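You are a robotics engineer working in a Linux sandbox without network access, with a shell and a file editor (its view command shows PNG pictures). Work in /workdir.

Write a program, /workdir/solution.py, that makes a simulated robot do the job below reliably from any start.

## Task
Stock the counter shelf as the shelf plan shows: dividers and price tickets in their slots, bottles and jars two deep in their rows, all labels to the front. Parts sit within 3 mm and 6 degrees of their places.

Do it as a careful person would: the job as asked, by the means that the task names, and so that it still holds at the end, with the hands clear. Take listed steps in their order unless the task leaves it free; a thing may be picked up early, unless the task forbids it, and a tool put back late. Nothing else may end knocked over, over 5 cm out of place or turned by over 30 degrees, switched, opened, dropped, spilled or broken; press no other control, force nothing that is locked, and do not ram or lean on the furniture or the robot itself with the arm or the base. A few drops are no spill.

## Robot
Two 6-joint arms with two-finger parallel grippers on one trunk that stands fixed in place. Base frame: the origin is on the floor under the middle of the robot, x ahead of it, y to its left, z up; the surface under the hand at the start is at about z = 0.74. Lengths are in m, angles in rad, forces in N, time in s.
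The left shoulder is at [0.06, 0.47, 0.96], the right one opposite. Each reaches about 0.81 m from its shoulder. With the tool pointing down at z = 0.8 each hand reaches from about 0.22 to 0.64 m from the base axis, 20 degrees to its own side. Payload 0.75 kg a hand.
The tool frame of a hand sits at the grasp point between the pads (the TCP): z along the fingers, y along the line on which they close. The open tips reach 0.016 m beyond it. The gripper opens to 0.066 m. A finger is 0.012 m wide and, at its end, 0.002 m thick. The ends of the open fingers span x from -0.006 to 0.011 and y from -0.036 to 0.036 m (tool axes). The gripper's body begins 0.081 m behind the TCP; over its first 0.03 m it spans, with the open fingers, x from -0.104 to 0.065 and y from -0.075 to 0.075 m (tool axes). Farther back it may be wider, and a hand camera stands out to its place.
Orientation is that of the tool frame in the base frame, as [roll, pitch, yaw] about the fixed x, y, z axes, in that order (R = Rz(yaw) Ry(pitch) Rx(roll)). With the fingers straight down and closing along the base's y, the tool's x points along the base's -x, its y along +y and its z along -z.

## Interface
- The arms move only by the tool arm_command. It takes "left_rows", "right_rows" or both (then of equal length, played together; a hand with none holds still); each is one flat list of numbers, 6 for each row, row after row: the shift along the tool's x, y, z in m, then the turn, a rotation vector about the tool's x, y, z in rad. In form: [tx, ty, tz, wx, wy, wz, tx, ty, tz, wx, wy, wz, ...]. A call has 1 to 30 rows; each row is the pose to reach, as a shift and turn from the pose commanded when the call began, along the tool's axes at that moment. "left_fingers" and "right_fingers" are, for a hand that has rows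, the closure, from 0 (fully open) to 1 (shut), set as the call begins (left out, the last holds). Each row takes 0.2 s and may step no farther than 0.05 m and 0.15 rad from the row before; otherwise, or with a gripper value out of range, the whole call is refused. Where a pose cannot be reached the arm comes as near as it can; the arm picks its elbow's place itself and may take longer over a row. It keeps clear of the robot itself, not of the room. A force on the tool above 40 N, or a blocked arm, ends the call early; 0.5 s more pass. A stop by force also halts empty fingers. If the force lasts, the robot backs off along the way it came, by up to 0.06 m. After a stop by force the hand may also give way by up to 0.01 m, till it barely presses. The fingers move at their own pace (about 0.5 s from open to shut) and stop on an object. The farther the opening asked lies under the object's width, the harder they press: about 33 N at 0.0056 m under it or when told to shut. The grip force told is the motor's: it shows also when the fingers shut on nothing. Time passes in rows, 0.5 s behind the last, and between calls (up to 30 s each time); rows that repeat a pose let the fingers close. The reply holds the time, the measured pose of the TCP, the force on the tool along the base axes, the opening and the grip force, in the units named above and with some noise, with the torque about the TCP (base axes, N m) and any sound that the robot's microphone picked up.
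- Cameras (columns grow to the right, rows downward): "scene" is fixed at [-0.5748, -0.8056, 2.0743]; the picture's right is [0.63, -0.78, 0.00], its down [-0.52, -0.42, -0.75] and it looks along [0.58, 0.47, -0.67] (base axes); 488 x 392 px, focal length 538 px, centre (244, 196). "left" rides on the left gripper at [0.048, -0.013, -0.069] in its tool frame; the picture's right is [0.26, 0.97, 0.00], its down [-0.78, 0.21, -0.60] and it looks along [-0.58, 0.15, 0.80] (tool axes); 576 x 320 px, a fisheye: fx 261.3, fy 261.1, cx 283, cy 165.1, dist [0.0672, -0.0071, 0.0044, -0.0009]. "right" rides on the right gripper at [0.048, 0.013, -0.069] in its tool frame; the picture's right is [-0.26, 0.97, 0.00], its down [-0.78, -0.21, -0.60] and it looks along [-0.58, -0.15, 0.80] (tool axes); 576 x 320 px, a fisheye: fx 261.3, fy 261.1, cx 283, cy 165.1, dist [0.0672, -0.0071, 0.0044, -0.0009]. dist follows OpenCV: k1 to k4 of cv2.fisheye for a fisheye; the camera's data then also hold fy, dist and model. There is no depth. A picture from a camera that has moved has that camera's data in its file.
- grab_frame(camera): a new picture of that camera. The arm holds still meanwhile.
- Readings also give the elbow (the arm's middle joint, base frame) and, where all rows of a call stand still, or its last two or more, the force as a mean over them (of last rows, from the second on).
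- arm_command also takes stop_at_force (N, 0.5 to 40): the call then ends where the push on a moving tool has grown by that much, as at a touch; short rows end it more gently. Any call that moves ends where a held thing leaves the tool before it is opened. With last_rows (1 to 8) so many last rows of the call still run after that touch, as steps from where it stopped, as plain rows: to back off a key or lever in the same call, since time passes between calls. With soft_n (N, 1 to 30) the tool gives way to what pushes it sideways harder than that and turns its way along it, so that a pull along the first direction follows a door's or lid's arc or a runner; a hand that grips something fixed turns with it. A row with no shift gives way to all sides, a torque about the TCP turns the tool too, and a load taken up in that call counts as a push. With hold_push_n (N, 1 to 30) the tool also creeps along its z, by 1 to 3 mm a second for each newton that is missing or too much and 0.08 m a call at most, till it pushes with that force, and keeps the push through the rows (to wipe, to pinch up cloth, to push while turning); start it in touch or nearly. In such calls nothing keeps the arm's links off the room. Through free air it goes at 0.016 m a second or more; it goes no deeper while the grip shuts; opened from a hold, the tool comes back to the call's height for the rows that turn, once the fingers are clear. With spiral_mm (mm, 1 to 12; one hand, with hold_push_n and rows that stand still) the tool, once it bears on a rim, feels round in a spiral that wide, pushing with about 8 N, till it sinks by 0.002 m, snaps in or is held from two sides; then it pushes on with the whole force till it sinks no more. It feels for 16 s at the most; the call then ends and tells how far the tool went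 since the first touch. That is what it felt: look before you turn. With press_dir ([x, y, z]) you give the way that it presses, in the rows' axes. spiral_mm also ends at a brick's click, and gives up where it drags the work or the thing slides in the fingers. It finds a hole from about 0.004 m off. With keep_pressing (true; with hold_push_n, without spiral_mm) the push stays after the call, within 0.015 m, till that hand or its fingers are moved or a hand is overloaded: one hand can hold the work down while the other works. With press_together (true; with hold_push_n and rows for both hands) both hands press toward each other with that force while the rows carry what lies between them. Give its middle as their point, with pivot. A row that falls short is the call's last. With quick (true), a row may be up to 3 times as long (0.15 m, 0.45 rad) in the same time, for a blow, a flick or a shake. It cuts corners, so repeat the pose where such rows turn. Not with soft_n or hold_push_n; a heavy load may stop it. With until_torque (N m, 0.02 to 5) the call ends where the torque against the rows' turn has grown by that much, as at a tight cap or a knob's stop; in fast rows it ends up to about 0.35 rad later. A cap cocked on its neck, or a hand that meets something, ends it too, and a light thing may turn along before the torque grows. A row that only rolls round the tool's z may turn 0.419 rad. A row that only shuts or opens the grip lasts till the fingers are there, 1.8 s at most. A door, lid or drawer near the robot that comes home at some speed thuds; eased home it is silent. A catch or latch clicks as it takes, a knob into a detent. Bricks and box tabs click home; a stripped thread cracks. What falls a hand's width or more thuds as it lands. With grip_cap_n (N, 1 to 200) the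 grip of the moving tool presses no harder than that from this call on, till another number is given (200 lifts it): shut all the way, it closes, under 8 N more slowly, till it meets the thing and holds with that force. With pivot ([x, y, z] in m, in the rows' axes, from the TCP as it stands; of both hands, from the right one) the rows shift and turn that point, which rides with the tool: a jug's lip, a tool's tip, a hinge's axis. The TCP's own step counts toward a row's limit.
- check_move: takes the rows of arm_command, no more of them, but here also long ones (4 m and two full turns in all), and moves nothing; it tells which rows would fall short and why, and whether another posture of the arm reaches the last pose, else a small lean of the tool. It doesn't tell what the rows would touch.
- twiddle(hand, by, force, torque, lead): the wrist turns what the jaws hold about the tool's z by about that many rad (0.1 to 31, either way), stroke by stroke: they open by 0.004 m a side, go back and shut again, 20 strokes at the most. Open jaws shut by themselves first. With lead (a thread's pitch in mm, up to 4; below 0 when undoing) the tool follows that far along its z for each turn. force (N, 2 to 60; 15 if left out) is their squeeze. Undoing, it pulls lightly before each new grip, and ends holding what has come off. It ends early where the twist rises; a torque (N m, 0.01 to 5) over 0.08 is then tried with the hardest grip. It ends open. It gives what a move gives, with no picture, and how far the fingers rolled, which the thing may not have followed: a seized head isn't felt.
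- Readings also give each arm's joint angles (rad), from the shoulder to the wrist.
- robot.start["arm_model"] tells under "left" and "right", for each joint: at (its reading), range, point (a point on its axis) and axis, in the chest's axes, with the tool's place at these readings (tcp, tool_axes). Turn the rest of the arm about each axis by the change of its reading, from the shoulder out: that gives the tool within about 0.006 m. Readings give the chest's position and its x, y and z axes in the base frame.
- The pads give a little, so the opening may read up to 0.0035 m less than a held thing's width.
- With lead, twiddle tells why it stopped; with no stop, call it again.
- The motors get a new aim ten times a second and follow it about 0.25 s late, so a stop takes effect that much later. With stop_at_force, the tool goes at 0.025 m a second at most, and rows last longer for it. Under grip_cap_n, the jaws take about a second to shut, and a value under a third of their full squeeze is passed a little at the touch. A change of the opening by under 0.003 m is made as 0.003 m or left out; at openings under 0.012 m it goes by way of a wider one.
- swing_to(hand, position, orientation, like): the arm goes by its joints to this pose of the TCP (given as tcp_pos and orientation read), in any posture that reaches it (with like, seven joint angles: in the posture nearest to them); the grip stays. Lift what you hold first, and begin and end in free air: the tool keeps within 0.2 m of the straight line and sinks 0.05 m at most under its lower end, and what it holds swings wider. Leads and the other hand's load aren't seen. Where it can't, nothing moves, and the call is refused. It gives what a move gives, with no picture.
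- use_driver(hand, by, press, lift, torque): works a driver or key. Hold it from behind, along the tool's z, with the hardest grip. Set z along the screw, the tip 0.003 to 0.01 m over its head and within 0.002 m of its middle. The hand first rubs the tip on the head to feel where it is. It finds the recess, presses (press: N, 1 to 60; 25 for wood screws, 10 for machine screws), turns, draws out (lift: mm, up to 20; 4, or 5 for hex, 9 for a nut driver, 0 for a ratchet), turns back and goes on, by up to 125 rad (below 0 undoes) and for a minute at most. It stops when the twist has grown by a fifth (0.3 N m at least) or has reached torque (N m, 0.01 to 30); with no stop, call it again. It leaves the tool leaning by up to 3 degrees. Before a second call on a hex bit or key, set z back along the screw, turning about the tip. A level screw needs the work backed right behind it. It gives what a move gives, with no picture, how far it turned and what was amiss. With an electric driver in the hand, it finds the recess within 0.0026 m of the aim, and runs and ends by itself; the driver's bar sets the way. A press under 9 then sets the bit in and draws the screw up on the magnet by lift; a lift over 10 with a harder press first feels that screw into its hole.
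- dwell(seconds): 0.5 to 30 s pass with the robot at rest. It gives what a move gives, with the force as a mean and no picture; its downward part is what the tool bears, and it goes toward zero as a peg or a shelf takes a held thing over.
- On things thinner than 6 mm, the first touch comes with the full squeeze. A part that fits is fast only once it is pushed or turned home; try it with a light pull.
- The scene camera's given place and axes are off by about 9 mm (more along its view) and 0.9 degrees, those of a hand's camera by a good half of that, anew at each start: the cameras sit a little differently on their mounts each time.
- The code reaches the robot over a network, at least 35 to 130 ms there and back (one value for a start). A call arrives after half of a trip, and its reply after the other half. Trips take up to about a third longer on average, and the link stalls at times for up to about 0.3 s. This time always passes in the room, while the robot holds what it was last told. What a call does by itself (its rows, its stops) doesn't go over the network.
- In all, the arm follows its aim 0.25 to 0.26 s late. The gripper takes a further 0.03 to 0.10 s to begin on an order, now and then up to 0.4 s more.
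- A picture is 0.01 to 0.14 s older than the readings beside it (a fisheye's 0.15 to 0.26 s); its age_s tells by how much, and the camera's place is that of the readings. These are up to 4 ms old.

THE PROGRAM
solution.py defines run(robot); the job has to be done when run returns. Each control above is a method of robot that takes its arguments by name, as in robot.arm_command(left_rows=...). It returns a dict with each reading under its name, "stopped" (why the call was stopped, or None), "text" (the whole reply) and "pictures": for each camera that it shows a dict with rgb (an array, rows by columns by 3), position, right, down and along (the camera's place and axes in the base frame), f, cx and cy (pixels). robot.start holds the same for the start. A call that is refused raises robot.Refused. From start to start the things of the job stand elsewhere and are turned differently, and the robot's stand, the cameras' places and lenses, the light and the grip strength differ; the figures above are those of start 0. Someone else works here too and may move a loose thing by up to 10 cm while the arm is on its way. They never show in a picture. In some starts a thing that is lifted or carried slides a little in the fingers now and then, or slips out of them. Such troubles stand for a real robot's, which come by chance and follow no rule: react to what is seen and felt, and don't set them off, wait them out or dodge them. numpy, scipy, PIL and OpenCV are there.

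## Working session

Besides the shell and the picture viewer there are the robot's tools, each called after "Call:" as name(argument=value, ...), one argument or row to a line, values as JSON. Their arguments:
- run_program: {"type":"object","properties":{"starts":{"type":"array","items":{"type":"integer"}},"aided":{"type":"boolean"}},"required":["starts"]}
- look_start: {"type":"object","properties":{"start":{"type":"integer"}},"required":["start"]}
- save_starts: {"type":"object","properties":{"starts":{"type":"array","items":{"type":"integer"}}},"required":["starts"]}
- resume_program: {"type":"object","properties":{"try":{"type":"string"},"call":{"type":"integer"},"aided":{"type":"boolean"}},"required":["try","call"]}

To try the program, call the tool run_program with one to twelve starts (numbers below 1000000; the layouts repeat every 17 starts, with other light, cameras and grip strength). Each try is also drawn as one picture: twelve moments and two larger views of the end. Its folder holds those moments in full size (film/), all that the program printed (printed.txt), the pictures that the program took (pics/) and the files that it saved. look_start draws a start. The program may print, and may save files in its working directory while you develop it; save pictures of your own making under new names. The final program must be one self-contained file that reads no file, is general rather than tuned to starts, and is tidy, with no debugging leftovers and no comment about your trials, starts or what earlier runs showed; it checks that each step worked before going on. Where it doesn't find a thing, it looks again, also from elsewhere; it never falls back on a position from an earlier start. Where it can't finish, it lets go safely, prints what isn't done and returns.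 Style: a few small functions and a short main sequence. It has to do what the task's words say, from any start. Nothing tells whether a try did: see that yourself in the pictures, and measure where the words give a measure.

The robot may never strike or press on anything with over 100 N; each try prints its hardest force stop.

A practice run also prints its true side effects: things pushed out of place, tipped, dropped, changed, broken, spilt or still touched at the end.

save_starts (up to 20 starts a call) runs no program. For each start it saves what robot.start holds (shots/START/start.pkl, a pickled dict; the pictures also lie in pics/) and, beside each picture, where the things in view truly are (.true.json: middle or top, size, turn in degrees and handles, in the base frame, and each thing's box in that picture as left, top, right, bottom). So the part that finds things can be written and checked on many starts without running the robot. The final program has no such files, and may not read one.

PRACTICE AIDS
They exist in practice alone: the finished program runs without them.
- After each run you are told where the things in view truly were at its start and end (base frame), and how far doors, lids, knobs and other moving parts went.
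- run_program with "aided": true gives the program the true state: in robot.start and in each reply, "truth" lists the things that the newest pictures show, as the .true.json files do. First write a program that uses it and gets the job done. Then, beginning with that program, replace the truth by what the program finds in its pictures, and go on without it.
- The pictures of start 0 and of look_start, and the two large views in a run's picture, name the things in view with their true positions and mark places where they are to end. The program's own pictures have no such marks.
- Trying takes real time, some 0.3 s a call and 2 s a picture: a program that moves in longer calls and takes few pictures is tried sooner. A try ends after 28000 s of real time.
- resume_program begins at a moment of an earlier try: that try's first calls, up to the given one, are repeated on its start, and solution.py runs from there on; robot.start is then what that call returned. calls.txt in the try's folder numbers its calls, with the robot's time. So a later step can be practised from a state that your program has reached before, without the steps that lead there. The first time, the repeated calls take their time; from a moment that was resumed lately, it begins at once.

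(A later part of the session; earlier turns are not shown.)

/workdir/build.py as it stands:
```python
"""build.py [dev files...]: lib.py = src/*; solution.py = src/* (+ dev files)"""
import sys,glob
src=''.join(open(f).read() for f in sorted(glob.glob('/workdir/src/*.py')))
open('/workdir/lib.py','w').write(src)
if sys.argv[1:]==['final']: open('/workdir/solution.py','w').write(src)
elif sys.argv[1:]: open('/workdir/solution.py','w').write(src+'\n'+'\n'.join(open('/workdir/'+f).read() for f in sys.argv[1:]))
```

```bash
cd /workdir && cat src/e_things.py src/f_containers.py
```

```text
# ---------------------------------------------------------------- the goods

class Thing:
    """One of the goods. T is the pose of the middle of its top; its print faces its own -y."""

    def __init__(self, T, name=None):
        self.T, self.name, self.target = T, name, None
        self.stocked = self.lost = self.label_read = False
        self.failures = self.tries = 0

    def __str__(self):
        return ' '.join(filter(None, (self.name, type(self).__name__.lower())))

    def marks(self, T=None):
        """Points on it that a look should take in."""
        return np.vstack([skin(solid) for solid in self.solids(T)])[::2]

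    def identify(self, views, solids):
        """Name the thing by its colours, and tell whether they fit its kind."""
        return True

    def visible_edges(self, view, T, solids):
        edges = self.edges(apply(inv(T), view.T[:3, 3]))
        return edges[view.shows(apply(T, edges[:, :3]), solids)]

    def ways(self, place):
        """The poses in which it sits rightly in a place."""
        return [place]

    def off(self, place):
        """How far it is from sitting in a place, as a share of what is allowed; a degree is kept back for the reading of its label."""
        twists = between(np.array(self.ways(place)), self.T)
        return np.maximum(np.linalg.norm(twists[:, :3], axis=1) / .003, np.linalg.norm(twists[:, 3:], axis=1) / np.radians(5)).min()

    def moved(self, frame, twist):
        return nudge(frame, twist) @ inv(frame) @ self.T

    def search(self, views, solids, frame, twists):
        """The twist, among these that move it along the frame's axes, with which its edges show most strongly."""
        score = 0
        for view in views:
            edges = self.visible_edges(view, self.T, solids)
            uv, normal = edge_normals(view, edges, inv(self.T) @ view.T)
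            J = jacobian(lambda x: (view.project(edges[:, :3], inv(self.moved(frame, x)) @ view.T) * normal).sum(1), np.zeros(6))[1]
            steps, slope = edge_slopes(view, edges, uv, normal, 40)
            slope = np.sqrt(slope.clip(0, 25)) * view.sees(uv[:, None] + steps[:, None] * normal[:, None])
            at = np.rint((twists @ J.T - steps[0]) * 2).astype(int).clip(0, len(steps) - 1)
            score = score + slope[np.arange(len(edges)), at].sum(1)
        return twists[np.argmax(score)]

    def track(self, views, solids, frame, spread, x=np.zeros(6), reaches=(4, 3, 2, 2)):
        """Fit the pose to the edges in the views, by a twist x along the frame's axes. Gives it and the share of edges that agree."""
        for reach in reaches:
            T, found, count = self.moved(frame, x), [], 0
            for view in views:
                edges = self.visible_edges(view, T, solids)
                uv, normal, strength = find_edges(view, edges, inv(T) @ view.T, reach)
                good = (strength > 2.5) & view.sees(uv)
                found.append((view, edges[good, :3], uv[good], normal[good]))
                count += len(edges)
            x, _, r = solve(lambda x: np.concatenate([((view.project(P, inv(self.moved(frame, x)) @ view.T) - uv) * normal).sum(1)
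                                                      for view, P, uv, normal in found]) * 3 / reach, spread, x)
        return self.moved(frame, x), (abs(r) < 1.8).sum() / max(count, 20)


class Plate(Thing):
    """A flat part: LENGTH along its x, THICK along its y."""
    STANDING, HELD = (.005, .005, .0007, .01, .004, .1), (.004, .0005, .004, .005, .08, .005)
    LIFT, WEIGHT, HEAVY = .04, .5, False

    def solids(self, T=None):
        x, y, T = self.LENGTH / 2, self.THICK / 2, self.T if T is None else T
        return [block((cut - x, -y, -self.HEIGHT), (x - cut, y, cut - self.ROUND / 2), T) for cut in {0, self.ROUND / 2}]

    @classmethod
    def grasps(cls):
        """Tool poses with the pads on the two faces, just under the top, and a cost for each."""
        heading, tilt, roll, shift = lattice((0, np.pi), np.radians(np.arange(0, 76, 5)), (0, np.pi), cls.SHIFTS).T
        R = aim(heading, tilt, roll)
        return pose(np.outer(shift * np.cos(heading), X) - .013 * Z - R @ PAD, R), .2 * abs(tilt - .4) + .5 * abs(shift) / cls.LENGTH

    def off(self, place):
        """How far it is from sitting in a slot, as a share of what is allowed; the slot itself guides it sideways and lengthwise."""
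        twist = min(between(np.array(self.ways(place)), self.T), key=np.linalg.norm)
        return abs(twist / (.008, .008, .004, .2, .1, .1)).max()

    def outline(self):
        """Corners (x, 0, z), clockwise as seen from the front."""
        arc = np.linspace(0, np.pi / 2, 4 if self.ROUND else 1)
        right = np.c_[self.LENGTH / 2 - self.ROUND * (1 - np.sin(arc)), 0 * arc, -self.ROUND * (1 - np.cos(arc))]
        right = np.vstack([right, (self.LENGTH / 2, 0, -self.HEIGHT)])
        return np.vstack([right[::-1] * (-1, 1, 1), right])

    def edges(self, eye):
        """Seen from the side, the outline of the face; seen from above, both edges of the top and the ends."""
        corners, out, frontal = self.outline(), [], abs(eye[1]) > .55 * np.linalg.norm(eye)
        ahead = np.roll(corners, -1, 0)
        normals = np.cross(unit(ahead - corners), Y)
        facing = ((eye - corners) * normals).sum(1) > 0
        for k, (a, b, normal) in enumerate(zip(corners, ahead, normals)):
            count = int(np.linalg.norm(b - a) / .004) + 1
            for side in (1, -1):
                shift, face_shows = Y * side * self.THICK / 2, side * eye[1] > self.THICK / 2
                if face_shows and frontal:
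                    out.append(edge(a + shift, b + shift, count, -normal, self.face_step(normal, side)))
                elif face_shows and facing[k]:
                    out.append(edge(a + shift, b + shift, count, -side * Y, LIGHTER if normal[2] > .7 else ANY))
                elif (face_shows or facing[k]) and not frontal:
                    out.append(edge(a + shift, b + shift, count, -normal if face_shows else -side * Y))
            if facing[k] != facing[k - 1] and not frontal:
                out.append(edge(a - Y * self.THICK / 4, a + Y * self.THICK / 4, 3, -normal - normals[k - 1]))
        return np.vstack(out)

    @classmethod
    def candidates(cls, view, middle, span, z):
        """Poses, best first, at which the view shows a pale strip like this part's top edge."""
        size, gap, length = int(span * 2000), int(cls.THICK * 1000) + 1, int((cls.LENGTH - cls.ROUND) * 1000)
        red, _, blue, free = cv2.split(view.from_above(middle, span, z))
        layers = cv2.merge([np.log(blue + 10) - .6 * np.log(red + 10), np.float32(blue > .8 * red), free])
        found = []
        for yaw in np.arange(-90, 90, 1.5):
            M = cv2.getRotationMatrix2D((size / 2, size / 2), yaw, 1)
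            shade, pale, free = cv2.split(cv2.blur(cv2.warpAffine(layers, M, (size, size)), (5, 3)))
            ridge = np.minimum(shade - np.roll(shade, gap, 0), shade - np.roll(shade, -gap, 0)).clip(-.05, .15) / .15
            ridge *= pale * cv2.erode(free, np.ones((2 * gap + 1, 1)))
            beyond = cv2.blur(ridge, (14, 1)).clip(0)
            score = cv2.blur(ridge, (length, 1)) - .3 * (np.roll(beyond, length // 2 + 14, 1) + np.roll(beyond, -length // 2 - 14, 1))
            for v, u in np.argwhere((score > .4) & (score == cv2.dilate(score, np.ones((15, 31))))):
                xy = cv2.invertAffineTransform(M) @ (u, v, 1) / 1000 + middle[:2] - span
                found.append((score[v, u], upright(*xy, z, np.radians(yaw))))
        out = []
        for _, T in sorted(found, key=lambda f: -f[0]):
            if all((abs(between(other, T)[:2]) > (.8 * cls.LENGTH, .012)).any() for other in out):
                out.append(T)
        return out

    def colours(self, views, solids, depths):
        """Logarithms of the colours that show on the top edge (depth 0) or on the faces, against each view's brightness."""
        out = [np.zeros((1, 3))]
        for view in views:
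            eye = apply(inv(self.T), view.T[:3, 3])
            points = apply(self.T, lattice(np.linspace(-.44, .44, 25) * self.LENGTH, [any(depths) * np.sign(eye[1]) * self.THICK / 2], -np.array(depths)))
            if abs(eye[1]) > .1 * eye[2] or not any(depths):
                out.append(np.log(sample(view.rgb, view.project(points[view.shows(points, solids)])) + 10) - np.log(view.brightness))
        return np.vstack(out)


class Divider(Plate):
    LENGTH, THICK, HEIGHT, ROUND, STORED, SHELVED = .124, .004, .064, .014, .810, .820
    COUNT, ALIKE, SOUGHT_AT, SPREAD = 4, 4, (-.05, .32, .8), (.08, .08, 0)
    GRIPPED, OPENING, SUNK, DIP, INSET, SHIFTS = .003, .024, .014, .09, .0038, (0, -.015, -.03, -.042)
    SEEN_FROM = (-.3, -.4, 1), (-.6, .5, 1), (-.8, -.6, 1), (0, 0, 1), (-1, 0, 1)

    def places(self):
        return [upright(.0898, y, self.SHELVED) for y in DIVIDER_SLOTS]

    @staticmethod
    def face_step(normal, side):
        return DARKER

    def ways(self, place):
        return [place, place @ upright(0, 0, 0, np.pi)]

    def identify(self, views, solids):
        top, face = (np.median(self.colours(views, solids, depths), 0) for depths in ([0], (.007, .012, .02)))
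        return top[2] > top[0] - .05 and face.mean() + .1 < top.mean() < .35 and face.mean() < -.12 and face[2] > face[0] - .4


class Ticket(Plate):
    LENGTH, THICK, HEIGHT, ROUND, STORED, SHELVED = .060, .005, .048, 0, .796, .818
    COUNT, ALIKE, SOUGHT_AT, SPREAD = 4, 1, (-.09, 0, .79), (.04, .18, 0)
    GRIPPED, OPENING, SUNK, DIP, INSET, SHIFTS = .004, .018, .012, .13, .006, (.01, 0, -.01, -.02)
    SEEN_FROM = (-.8, -.1, 1), (-1, .1, .6), (-.4, 0, 1), (-.8, -.6, 1), (-.8, .6, 1)
    # The logarithms of red to green and of green to blue in each header, against the white top edge.
    HEADERS = {'coriander': (-.04, -.05), 'tandoori': (.55, .1), 'herb': (-.17, .21), 'cheese': (.18, .46)}

    def places(self):
        return [upright(.0098, TICKET_SLOTS[self.name], self.SHELVED, -np.pi / 2)]

    @staticmethod
    def face_step(normal, side):
        return (0, -.3, -.7) if normal[2] > .7 and side < 0 else ANY

    def edges(self, eye):
        header = edge((-.027, -.0025, -.017), (.027, -.0025, -.017), 10, -Z, (0, .3, .7))
        return np.vstack([super().edges(eye)] + [header] * int(eye[1] < -.4 * eye[2]))

    def identify(self, views, solids):
        self.T = self.T @ upright(0, 0, 0, np.pi * (self.T[0, 1] < 0))
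        top, header = np.median(self.colours(views, solids, [0]), 0), self.colours(views, solids, (.005, .009, .013))
        header = np.median(header[header.min(1) <= np.median(header.min(1))], 0) - top
        self.name = min(self.HEADERS, key=lambda name: np.linalg.norm(np.diff(header) + self.HEADERS[name]))
        return top.mean() > .1 and top[2] > top[0] - .22 and header.min() < -.6


TURNS = 72
LANES = {'coriander': (.08, .16), 'tandoori': (0,), 'herb': (-.08,), 'cheese': (-.16,)}
ROWS = .125, .055


def rim(radius, z, angles, inward, colour):
    """Edge rows along a level circle. Inward is given as (outward from the axis, up)."""
    out = np.c_[np.cos(angles), np.sin(angles), 0 * angles]
    return np.c_[out * radius + Z * z, np.cross(Z, out), out * inward[0] + Z * inward[1], np.tile(colour, (len(angles), 1))]


def flanks(eye, radius, top, bottom, count, colour):
    """Edge rows along the two sides of an upright cylinder's outline."""
    angles = np.arctan2(eye[1], eye[0]) + np.arccos(min(radius / np.hypot(*eye[:2]), 1)) * np.array([1, -1])
    return [edge(radius * out + Z * top, radius * out + Z * bottom, count, -out, colour) for out in turn(2, angles) @ X]


class Container(Thing):
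    """A bottle or a jar, with a coloured cap."""
    STANDING, HELD = (.005, .005, .0007, .001, .001, 1e-4), (.0015, .0015, .01, .008, .008, 1e-4)
    AS_SEEN, LIFT, HEAVY = (.002, .002, .002, .005, .005, 1e-4), .065, True

    def places(self):
        return [upright(x, y, self.SHELVED, -np.pi / 2) for x in ROWS for y in LANES[self.name]]

    def solids(self, T=None):
        return [column(radius, low, high, self.T if T is None else T) for radius, low, high in self.PROFILE]

    @classmethod
    def grasps(cls):
        """Tool poses with the pads on the cap, by tilt and roll and then by heading, and a cost for each tilt and roll."""
        tilt, roll = lattice(np.radians(np.arange(0, 91, 10)), (0, np.pi)).T
        R = aim(np.arange(TURNS) * 2 * np.pi / TURNS, tilt[:, None], roll[:, None])
        return pose(-.011 * Z - R @ PAD, R), .1 * abs(tilt - .7)

    def cap_edges(self, eye):
        toward, half = np.arctan2(eye[1], eye[0]), np.arccos(min(self.CAP / np.hypot(*eye[:2]), 1))
        angles = np.linspace(-np.pi, np.pi, int(self.CAP * 1600), endpoint=False)
        near = abs(angles) < half
        out = [rim(self.CAP - .0003, -.0003, toward + angles[~near if eye[2] > 0 else near], (-1, -.1), self.TINT)]
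        if half:
            out += [rim(self.CAP, -self.SKIRT, toward + angles[abs(angles) < half - .3], (0, 1), self.TINT),
                    *flanks(eye, self.CAP, -.003, .003 - self.SKIRT, 5, self.TINT)]
        return out

    def edges(self, eye):
        out = self.cap_edges(eye)
        top, bottom = self.LABEL
        if np.hypot(*eye[:2]) > self.RADIUS + .4 * (eye[2] - top):
            out += [*flanks(eye, self.RADIUS + .0002, top - .002, bottom - .006, 12, (0, 0, 0)),
                    rim(self.RADIUS, top, np.arctan2(eye[1], eye[0]) + np.linspace(-1, 1, 15), (0, -1), (0, .3, .7))]
        return np.vstack(out)

    def unwrap(self, view, heights, solids):
        """The colours all round the body, degree by degree from behind, and how well each of them shows."""
        out = turn(2, np.radians(np.arange(360) + .5)) @ Y
        points = apply(self.T, out * self.RADIUS + Z * heights[:, None, None])
        to_eye = view.T[:3, 3] - points
        facing = (unit(to_eye) * (out @ self.T[:3, :3].T)).sum(-1).clip(.15) - .15
        return sample(view.rgb, view.project(points)) + 8, facing / np.linalg.norm(to_eye, axis=-1) * view.shows(points, solids)

    def ink(self, view, solids):
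        """How much darker than the paper the label is, in eight rows, and how well each place shows."""
        rgb, weight = self.unwrap(view, np.linspace(*self.LABEL, 36)[2:-2], solids)
        light = np.float32(np.log(rgb @ (.25, .25, .5)))
        paper = cv2.blur(cv2.dilate(light * (weight > 0), np.ones((17, 9))), (9, 5))
        dark = np.sqrt((paper - light).clip(.04, .9)).reshape(8, 4, 360).mean(1)
        return gaussian_filter1d(dark, 1, mode='wrap'), weight.reshape(8, 4, 360).min(1)

    def read_label(self, views, solids=()):
        """The turn about its axis by which the label's print stands off this pose, and how well the print matches.
        The outline is fitted to each view first, since a shift sideways would pass for a turn."""
        pattern = np.array([[SHADES.index(c) for c in row] for row in LABELS[self.name]], float)
        pattern = gaussian_filter1d(pattern.repeat(3, 1), 1.2, mode='wrap')
        patterns = np.array([np.roll(pattern, shift, 1) for shift in range(-180, 180)])
        score, total = np.zeros(360), 1e-9
        for view in views:
            ink, weight = type(self)(self.track([view], solids, self.T, self.AS_SEEN)[0]).ink(view, solids)
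            a, b = (x - (x * weight).sum(-1, keepdims=True) / (weight.sum(-1, keepdims=True) + 1e-9) for x in (patterns, ink))
            match = (a * b * weight).sum((1, 2)) / np.sqrt((a * a * weight).sum((1, 2)) * (b * b * weight).sum() + 1e-9)
            score, total = score + match * weight.sum() * min((weight > 0).sum() / 500, 1), total + weight.sum()
        return np.radians(score.argmax() - self.FRONT), score.max() / total

    @classmethod
    def candidates(cls, view, middle, span, z):
        """Poses, best first, at which the view shows a disc like this kind's cap."""
        image, radius = view.from_above(middle, span, z), cls.CAP * 1000
        free = image[..., 3].copy()
        tint = cls.tinted(image[..., :3] + 8) * free
        reach = np.hypot(*np.indices((81, 81)) - 40)
        disc, ring = np.float32(reach < radius - 1), np.float32(abs(reach - radius - 3) < 2)
        inside = cv2.filter2D(tint, -1, disc / disc.sum())
        covered = inside / (cv2.filter2D(free, -1, disc / disc.sum()) + 1e-3)
        score = covered - .5 * cv2.filter2D(tint, -1, ring / ring.sum())
        out = []
        peaks = np.argwhere((score == cv2.dilate(score, np.ones((21, 21)))) & (score > .62) & (covered > .9) & (inside > .5))
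        for v, u in sorted(peaks, key=lambda peak: -score[tuple(peak)]):
            T = upright(*middle[:2] - span + (u / 1000, v / 1000), z)
            if all(np.linalg.norm(T - other) > 2 * cls.RADIUS - .01 for other in out):
                out.append(T)
        return out


class Jar(Container):
    RADIUS, HEIGHT, CAP, SKIRT, STORED, SHELVED, TINT = .027, .088, .026, .021, .832, .858, (-.4, -.3, .7)
    PROFILE, LABEL, FRONT = [(RADIUS, -HEIGHT, 0)], (-.039, -.070), 180.1
    COUNT, ALIKE, SOUGHT_AT, SPREAD = 6, 6, (.03, -.36, .82), (.12, .08, 0)
    GRIPPED, OPENING, WEIGHT = .051, OPEN, 2.3
    SEEN_FROM = (-.5, .3, 1), (-.4, -.6, 1), (-1, 0, 1), (0, 0, 1), (0, .7, 1)
    # The logarithms of red to green and of green to blue in each dip.
    HUES = {'tandoori': (1, .35), 'herb': (-.45, 1), 'cheese': (.35, 1)}

    def identify(self, views, solids):
        heights = np.r_[np.arange(-.038, -.026, .002), np.arange(-.079, -.072, .002)]
        rgb, weight = (np.concatenate(part) for part in zip(*(self.unwrap(view, heights, solids) for view in views)))
        hue = -np.diff(np.log(rgb))
        hue = (hue * (weight * (hue ** 2).sum(-1) * (rgb.argmin(-1) == 2))[..., None]).sum((0, 1))
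        self.name = max(self.HUES, key=lambda name: hue @ unit(np.array(self.HUES[name])))
        return True

    @staticmethod
    def tinted(rgb):
        return rgb[..., 2] > 1.8 * rgb[..., :2].max(-1)


class Bottle(Container):
    RADIUS, HEIGHT, CAP, SKIRT, STORED, SHELVED, TINT = .0235, .196, .0148, .022, .940, .966, (.7, -.4, -.3)
    PROFILE, LABEL, FRONT = [(RADIUS, -HEIGHT, -.055), (.019, -.055, -.035), (CAP, -.035, 0)], (-.113, -.166), 179
    COUNT, ALIKE, SOUGHT_AT, SPREAD = 4, 4, (.2, .31, .92), (.09, .08, 0)
    GRIPPED, OPENING, WEIGHT = .028, .048, 3.2
    SEEN_FROM = (-.6, -.3, 1), (-1, .4, .8), (-.7, -.7, .7), (-.2, 0, 1), (-1, 0, .5)

    def identify(self, views, solids):
        self.name = 'coriander'
        return True

    @staticmethod
    def tinted(rgb):
        return (rgb[..., 0] > 2 * rgb[..., 1:].max(-1)) & (rgb[..., 0] > 90)
```

```bash
cd /workdir && cat src/h_plan.py src/i_moves.py
```

```text
# ---------------------------------------------------------------- choosing grasps

def backed_off(T):
    """The tool's pose before it takes a thing and after it has left it."""
    return shifted(T, .02 * Z - .042 * T[..., :3, 2])


def grasps_of(thing):
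    """The grasps that keep the hand itself off a thing, and their costs, which are shaken up anew after each failure."""
    grasps, costs = thing.grasps()
    costs = costs + np.random.default_rng(thing.failures).uniform(0, .2 * min(thing.failures, 3), len(costs))
    for side in (1, -1):
        points, radii = hand_balls(thing.OPENING, side)
        fit = gap(apply(grasps.reshape(len(costs), -1, 4, 4)[:, 0], points), radii, thing.solids(np.eye(4))) > .003
        grasps, costs = grasps[fit], costs[fit]
    return grasps, costs


def strain(arm, T, thing, solids):
    """How hard it is for the arm to take or leave a thing with each of these tool poses: 0 at ease, inf not at all."""
    q = arm.joints(np.array([T, backed_off(T), lifted(thing, T)]))
    ease = np.minimum((comfort(q).min(0) + .03) / .25, 1)
    for posture in q[:2]:
        fit = ease > 0
        ease[fit] = np.minimum(ease[fit], (arm.clearance(posture[fit], thing.OPENING, solids) - .002) / .01)
    return np.where(ease > 0, (1 - ease) ** 2, np.inf)


def lifted(thing, T):
    """A pose raised by as much as draws the thing clear of what it stands in."""
    return shifted(T, Z * thing.LIFT)


def can_carry(scene, arm, thing, grasp, goal):
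    load, solids = type(thing)(inv(grasp)), FIXTURES + scene.goods(thing)
    lift = arm.upward(arm.joints(thing.T @ grasp), thing.LIFT, load)
    return (smooth(lift) and arm.clearance(lift, thing.OPENING, solids).min() > .002
            and arm.route(lift[-1], arm.joints(lifted(thing, goal) @ grasp), solids, thing.OPENING, load) is not None)


def container_ratings(scene, arm, thing, T, costs):
    """For a container taken or left with each of these tool poses: the cost, the angles of the two joints that roll, the lean
    that an overloaded shoulder has to keep after taking it, and the lean with which it can be left."""
    q = arm.joints(np.array([T, lifted(thing, T)]))
    over, leans = arm.overload(q, thing) + .15, q[..., 1]
    cost = costs + strain(arm, T, thing, FIXTURES + scene.goods(thing)) + .4 * np.nan_to_num(over.max(0) + .35).clip(0)
    kept = np.where(over > 0, leans + .02, -np.inf).max(0)
    left = np.where((over[1] > 0) & (leans[0] < leans[1] - .003), np.nan, leans.min(0))
    return np.array([cost, q[0, ..., 3], q[0, ..., 5], kept, left], np.float32)


def plan_container(scene, thing, goal):
    """The arm, the grasp and the place for a container's next move. Where one move cannot turn the label far enough,
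    it is set down on the way: where it or another stood, or on a free place of the shelf."""
    grasps, costs = grasps_of(thing)
    step, needed = 2 * np.pi / TURNS, wrap(yaw_of(goal) - yaw_of(thing.T))
    steps = round(needed / step)
    rolled = (np.arange(TURNS)[:, None] + np.arange(TURNS)) % TURNS
    free = [p for p in scene.stations(thing) if np.linalg.norm(p - (goal[:3, 3], thing.T[:3, 3]), axis=1).min() > .01]
    start = upright(*thing.T[:3, 3], steps * step - needed)

    def ratings(T):
        return np.stack([container_ratings(scene, arm, thing, T @ grasps, costs[:, None]) for arm in scene.arms], 1)

    def moves(a, b):
        """Costs by turn, arm, tilt and roll, and heading. No joint can roll the long way round with the load upright."""
        b = np.moveaxis(b[..., rolled], 3, 1)
        fit = (abs(a[1] - b[1]) < np.pi) & (abs(a[2] - b[2]) < np.pi) & (b[4] > a[3]) & ((a[3] == -np.inf) | (a[1] * b[1] > 0))
        return np.where(fit, 1 + a[0] + b[0], np.inf)

    first, places, there = ratings(start), [], []
    for more in [goal[:3, 3]], [thing.T[:3, 3], *free]:
        places, there = places + more, there + [ratings(pose(p)) for p in more]
        hops = np.array([[moves(a, b).min((1, 2, 3)) for b in there] for a in there])
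        to_go = np.full((len(places), TURNS), np.inf)
        to_go[0, 0] = 0
        for _ in range(5):
            to_go = np.minimum(to_go, (hops[..., None] + to_go[:, rolled[-np.arange(TURNS)]]).min((1, 2)))
        total = np.array([moves(first, b) + rest[(steps - np.arange(TURNS)) % TURNS, None, None, None] for b, rest in zip(there, to_go)])
        for _ in range(30):
            place, by, hand, k, heading = np.unravel_index(total.argmin(), total.shape)
            if total.min() > (2.3 if len(places) == 1 else 99):
                break
            grasp = inv(thing.T) @ start @ grasps[k, heading]
            target = upright(*places[place], yaw_of(goal) + (by - steps) * step)
            if can_carry(scene, scene.arms[hand], thing, grasp, target):
                return scene.arms[hand], grasp, target
            total[place] += .1
            total[place, :, hand, k, np.arange(heading - 2, heading + 3) % TURNS] = np.inf
    raise Trouble(f'no hand can bring the {thing} to its place')


def entry(thing, slot, hold, dip):
    """The tool's pose that puts a plate's lower corner nearest to the fingers at the mouth of a slot, a little in from its end,
    with the plate dipped by this angle. Gives that corner in the tool frame, and the way toward that end."""
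    near = np.copysign(1, apply(inv(hold), PAD)[0])
    corner = np.array([near * thing.LENGTH / 2, 0, -thing.HEIGHT])
    tilted = pose(corner + (-near * thing.INSET, 0, thing.SUNK), turn(1, near * dip)) @ pose(-corner)
    return slot @ tilted @ inv(hold), apply(hold, corner), near * slot[:3, 0]


def slot_strain(scene, arm, thing, slot, grasps):
    entering = np.array([entry(thing, slot, inv(grasp), thing.DIP)[0] for grasp in grasps])
    return np.maximum(*(strain(arm, T, thing, FIXTURES + scene.goods(thing)) for T in (slot @ grasps, entering)))


def meeting_place(scene):
    """Where a plate goes from one hand to the other, in free air between the shoulders."""
    return upright(*(scene.arms[0].shoulder + scene.arms[1].shoulder)[:2] / 2 + (.27, 0), .95, -np.pi / 2)


def taking_costs(giver, q, thing, T, grasps, costs):
    """Add to the costs of the grasps what it takes the other hand to get hold of a plate at T, with the giver in the posture q."""
    fit, costs = costs < np.inf, costs.copy()
    costs[fit] += strain(giver.other, T @ grasps[fit], thing, giver.solids(q, thing.OPENING))
    return costs


def onward_costs(scene, arm, thing, place, passes, grasps, costs):
    """Add to the costs of the grasps what it takes to get a plate from this hand into its slot, with so many hand-overs."""
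    if not passes:
        return costs + np.min([slot_strain(scene, arm, thing, slot, grasps) for slot in thing.ways(place)], 0)
    meeting, (takes, later) = meeting_place(scene), grasps_of(thing)
    later = onward_costs(scene, arm.other, thing, place, passes - 1, takes, later)
    costs = costs + .3 + strain(arm, meeting @ grasps, thing, FIXTURES + scene.goods(thing))
    for k in np.flatnonzero(costs < np.inf):
        costs[k] += taking_costs(arm, arm.joints(meeting @ grasps[k]), thing, meeting, takes, later).min()
    return costs


def plan_plate(scene, thing, place):
    """The arm and the grasp with which to pick a plate up, unless it is held already, and how often to hand it over."""
    holder, best = scene.holder(thing), (np.inf,)
    for passes in range(3):
        for arm in [holder] if holder else scene.arms:
            if holder:
                grasps, costs = inv(arm.hold)[None], np.array([0. if passes else thing.failures - 1])
            else:
                grasps, costs = grasps_of(thing)
                costs = costs + strain(arm, thing.T @ grasps, thing, FIXTURES + scene.goods(thing))
            costs = onward_costs(scene, arm, thing, place, passes, grasps, costs)
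            best = min(best, (costs.min(), arm, grasps[costs.argmin()], passes), key=lambda plan: plan[0])
        if best[0] < .6 * (passes + 1):
            break
    if best[0] == np.inf:
        raise Trouble(f'no hand can bring the {thing} to its slot')
    return best[1:]


# ---------------------------------------------------------------- moves

LEVEL_TWISTS = lattice(*[np.linspace(-.008, .008, 17)] * 2, [0], [0], [0], np.radians(np.arange(-4, 5)))
FALLING_TWISTS = lattice([0], [0], np.linspace(-.02, .004, 25), [0], [0], [0])
PLANE_TWISTS = lattice(np.linspace(-.012, .012, 17), [0], np.linspace(-.012, .012, 17), [0], np.radians(np.arange(-10, 11)), [0])


def slid(hold, toward):
    """A hold after as much of the change toward another as a load can make by sliding and turning between the pads."""
    pad = pose(PAD)
    return nudge(pad, between(pad, toward @ inv(hold) @ pad) * (1, 0, 1, 0, 1, 0)) @ inv(pad) @ hold


def best_pose(scene, thing, views, frame, twists, spread):
    """The pose of a thing that suits the views best, sought among these twists along the frame's axes."""
    solids = UNDERFOOT + scene.goods(thing)
    T, share = thing.track(views, solids, frame, spread, thing.search(views, solids, frame, twists))
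    if share < .45:
        raise Trouble(f'the {thing} is not seen where it should be')
    return T


def refine(scene, thing, views, frame=None):
    """Fit a thing's pose afresh. A plate in a slot, given as the frame, or between the pads may have slid and turned in its plane.
    A container in a hand hangs upright but may have slid down; what its foot is seen to be off sideways counts by half."""
    holder = scene.holder(thing)
    if not holder:
        sought = (thing.T, LEVEL_TWISTS, thing.STANDING) if frame is None else (frame, PLANE_TWISTS, thing.HELD)
        thing.T = best_pose(scene, thing, views, *sought)
        return
    if isinstance(thing, Plate):
        holder.hold = slid(holder.hold, inv(holder.T) @ best_pose(scene, thing, views, holder.T @ pose(PAD), PLANE_TWISTS, thing.HELD))
    else:
        off = (best_pose(scene, thing, views, thing.T, FALLING_TWISTS, thing.HELD) - thing.T)[:3] @ (0, 0, -thing.HEIGHT, 1)
        holder.hold = inv(holder.T) @ shifted(thing.T, np.r_[.5 * off[:2].clip(-.003, .003), off[2]])
    thing.T = holder.T @ holder.hold


def read_label(scene, thing, views):
    """Set a container's name and the turn about its axis from its label. A reading that is close to an earlier one
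    needs less proof, and counts the less the closer it is."""
    solids, holder = UNDERFOOT + scene.goods(thing), scene.holder(thing)
    if holder or not thing.label_read:
        thing.identify(views, solids)
    angle, score = thing.read_label(views, solids)
    if score > (.55 if thing.label_read and abs(angle) < .17 else .72):
        doubt = .03 * thing.label_read + 1e-9
        thing.label_read, thing.T = True, thing.T @ upright(0, 0, 0, angle ** 3 / (angle ** 2 + doubt ** 2))
        if holder:
            holder.hold = inv(holder.T) @ thing.T


def look_again(scene, thing, arm):
    """Pictures of a thing in or under this hand: the other hand's, and its own unless that shows the thing edge-on."""
    return [scene.anchored(hand.look()) for hand in (arm.other, arm)[:1 if isinstance(thing, Plate) else 2]]


def inspect(scene, arm, place=None, tools=()):
    """Let the other hand look at the load from the side, and fit where it sits in the fingers. That hand keeps clear of
    the place where the load is to go, and of the tool poses that this will take."""
    thing, other = arm.load, arm.other
    later = thing.solids(place) + [solid for T in tools for solid in arm.solids(arm.joints(arm.drawn_in(T, .604)), thing.OPENING, ELBOW_ROOM)]
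    side = arm.T[:3, 1] * np.sign(arm.T[:3, 1] @ (other.shoulder - thing.T[:3, 3] - .3 * X))
    toward = side + (-.5, 0, .5) + np.random.default_rng(thing.failures).normal(0, .35, 3) * bool(thing.failures)
    marks = np.vstack([thing.marks(), thing.marks(place)[::2]])
    if not other.face(marks, toward, .1 + thing.HEIGHT / 2, scene.obstacles(other) + later) and isinstance(thing, Plate):
        raise Trouble(f'the {other.name} arm finds no place to look from')
    views = look_again(scene, thing, arm)
    refine(scene, thing, views)
    return views


def take(scene, arm, thing, grasp):
    """Close a hand on a thing, after one more look from just before it if it stands free."""
    arm.grip(thing.OPENING)
    arm.go(arm.joints(backed_off(thing.T @ grasp)), scene.obstacles(arm, 0))
    if not scene.holder(thing):
        refine(scene, thing, [arm.look()])
    arm.line(thing.T @ grasp)
    arm.settle(arm.target, PAD, (.0015, .0015, .003))
    arm.grip(0)
    if not arm.holds(thing):
        raise Trouble(f'the {arm.name} hand has not caught the {thing}')
    arm.load, arm.hold = thing, slid(inv(grasp), inv(arm.T) @ thing.T)


def pick(scene, arm, thing, grasp):
    scene.park(arm.other)
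    take(scene, arm, thing, grasp)
    arm.rise(thing.LIFT)


def carry(scene, arm, T):
    """Bring the load to this pose."""
    scene.park(arm.other)
    arm.go(arm.joints(arm.drawn_in(T @ inv(arm.hold), .604)), scene.obstacles(arm))


def release(arm, away=None):
    """Open a hand and draw it back, or shift it by away."""
    thing, arm.load, T = arm.load, None, arm.T
    arm.grip(thing.OPENING)
    arm.line(arm.drawn_in(backed_off(T) if away is None else shifted(T, away), .604), .008)


def hand_over(scene, giver, place, passes):
    """Pass a plate to the other hand, which takes it as suits its slot and the hand-overs that are to follow."""
    thing, taker, (grasps, costs) = giver.load, giver.other, grasps_of(giver.load)
    carry(scene, giver, meeting_place(scene))
    inspect(scene, giver)
    costs = taking_costs(giver, giver.q, thing, thing.T, grasps, onward_costs(scene, taker, thing, place, passes, grasps, costs))
    if costs.min() == np.inf:
        raise Trouble(f'the {taker.name} hand cannot take the {thing} over')
    take(scene, taker, thing, grasps[costs.argmin()])
    release(giver, .08 * giver.side * Y + .015 * Z)


def bear_down(arm, tool, point, deepest):
    """Lower a point of the tool frame through its place till it bears on something with a few newtons, or is this deep."""
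    free = arm.miss(arm.target, point)[2]
    for depth in np.arange(-.001, deepest + .008, .0015):
        arm.follow([arm.raised(tool, -depth)])
        trailing = arm.miss(arm.target, point)[2]
        if trailing > max(free, 0) + .0025 or depth - trailing > deepest:
            break


def slide_in(arm, slot):
    """Lower one corner of a plate into a slot. If it lands on the rim, sweep it across with the arm's upright joint alone, which keeps
    the pressure on, till it drops in. Then draw it to the slot's end, lower the other corner and push. Tells whether it went in."""
    thing = arm.load
    tool, corner, along = entry(thing, slot, arm.hold, thing.DIP)
    axes, dip = np.array([along, slot[:3, 1], -Z]), thing.DIP * thing.LENGTH

    def corner_now():
        return axes @ (apply(arm.T, corner) - apply(tool, corner))

    def move(to, pace=.002, tool=tool, pressing=False):
        arm.line(shifted(tool, to @ axes), pace, pressing)
        return corner_now()[2]

    arm.line(shifted(tool, Z * .01))
    arm.settle(arm.raised(tool, .003), corner, abs(slot[:3, :3]) @ (.002, .0007, .002), sinking=True)
    bear_down(arm, tool, corner, .003)
    lever = axes[1] @ np.cross(Z, slot[:3, 3] - arm.shoulder) * -arm.side
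    for aside in .002, -.002, .004, -.004:
        if corner_now()[2] < .002:
            arm.ease(arm.target + ((aside - corner_now()[1]) / lever, .001, 0, 0, 0, 0), .0008)
    along, aside, depth = corner_now()
    if depth < .001 or move((along, aside, .6 * dip + .001), pressing=True) < .0025:
        return False
    move((thing.INSET + .0025, aside, .6 * dip + .002))
    move((thing.INSET + .002, aside, dip + .003))
    move((thing.INSET + .001, aside, thing.SUNK + .004), .003, entry(thing, slot, arm.hold, 0)[0])
    return thing.off(slot) < 1


def insert(scene, arm, place):
    """Put the plate that a hand holds into its slot."""
    thing = arm.load
    slot = min(thing.ways(place), key=lambda slot: slot_strain(scene, arm, thing, slot, inv(arm.hold)[None])[0])
    for _ in range(3):
        carry(scene, arm, lifted(thing, slot))
        seated = slot @ inv(arm.hold)
        inspect(scene, arm, slot, (entry(thing, slot, arm.hold, thing.DIP)[0], seated, backed_off(seated)))
        if slide_in(arm, slot):
            refine(scene, thing, look_again(scene, thing, arm))
            if thing.off(place) < 1:
                release(arm)
                return refine(scene, thing, look_again(scene, thing, arm), thing.T)
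        thing.failures += 1
        arm.rise(thing.LIFT)
    raise Trouble(f'the {thing} does not go into its slot')


def lower(arm, tool):
    """Bring the load to rest with this tool pose and let go. It is not pressed down, since the joints would give and shift it."""
    thing, foot = arm.load, apply(arm.hold, (0, 0, -arm.load.HEIGHT))
    arm.line(arm.drawn_in(lifted(thing, tool), .604))
    arm.line(shifted(tool, Z * .01), .008)
    arm.settle(arm.joints(tool), foot, (.0008, .0008, .0018), 14)
    standing = upright(*apply(arm.T, foot)[:2], thing.target[2, 3], yaw_of(thing.T))
    release(arm)
    thing.T = standing


def standing_pose(scene, arm, place):
    """The tool's pose that stands the load on a place: upright and with its label as the place asks, as nearly as the arm can."""
    thing = arm.load
    swing, as_it_hangs = lattice(np.radians(np.arange(-25, 26)), (0, 1)).T
    R = turn(2, swing) @ np.where(as_it_hangs[:, None, None], thing.T[:3, :3], turn(2, yaw_of(thing.T)))
    tools = pose(place[:3, 3] + .002 * Z + (R[:, :, 2] - Z) * thing.HEIGHT, R) @ inv(arm.hold)
    leans = arm.joints(np.array([tools, lifted(thing, tools)]))[..., 1].min(0)
    unfit = (strain(arm, tools, thing, FIXTURES + scene.goods(thing)) > 1) | (arm.overload(arm.q, thing) > 0) & (leans < arm.target[1] - .01)
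    wrong = abs(wrap(yaw_of(inv(place) @ thing.T) + swing))
    return tools[np.argmin(np.where(unfit, 9 + abs(swing) - as_it_hangs, wrong + .04 * as_it_hangs))]


def set_down(scene, arm, place):
    """Stand a container on a place, and see how it stands."""
    thing = arm.load
    carry(scene, arm, lifted(thing, place))
    standing = place @ inv(arm.hold)
    read_label(scene, thing, inspect(scene, arm, place, (standing, backed_off(standing))))
    lower(arm, standing_pose(scene, arm, place))
    views = look_again(scene, thing, arm)
    refine(scene, thing, views)
    read_label(scene, thing, views)


def put_away(scene, arm):
    """Give up on a load: bring it over its place if that can be done, lower it till it bears, and let go."""
    thing = arm.load
    with suppress(Trouble):
        carry(scene, arm, lifted(thing, thing.target))
    while arm.T[2, 3] < arm.tool(arm.target)[2, 3] + .01:
        arm.line(shifted(arm.tool(arm.target), -.006 * Z), .003)
    release(arm)
```

```bash
cd /workdir && cp -r src tmp/src_034 && python3 build.py final && cp solution.py tmp/final_034.py && wc -l solution.py && grep -n "truth\|pickle\|open(" solution.py | head
```

```text
1900 solution.py
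```

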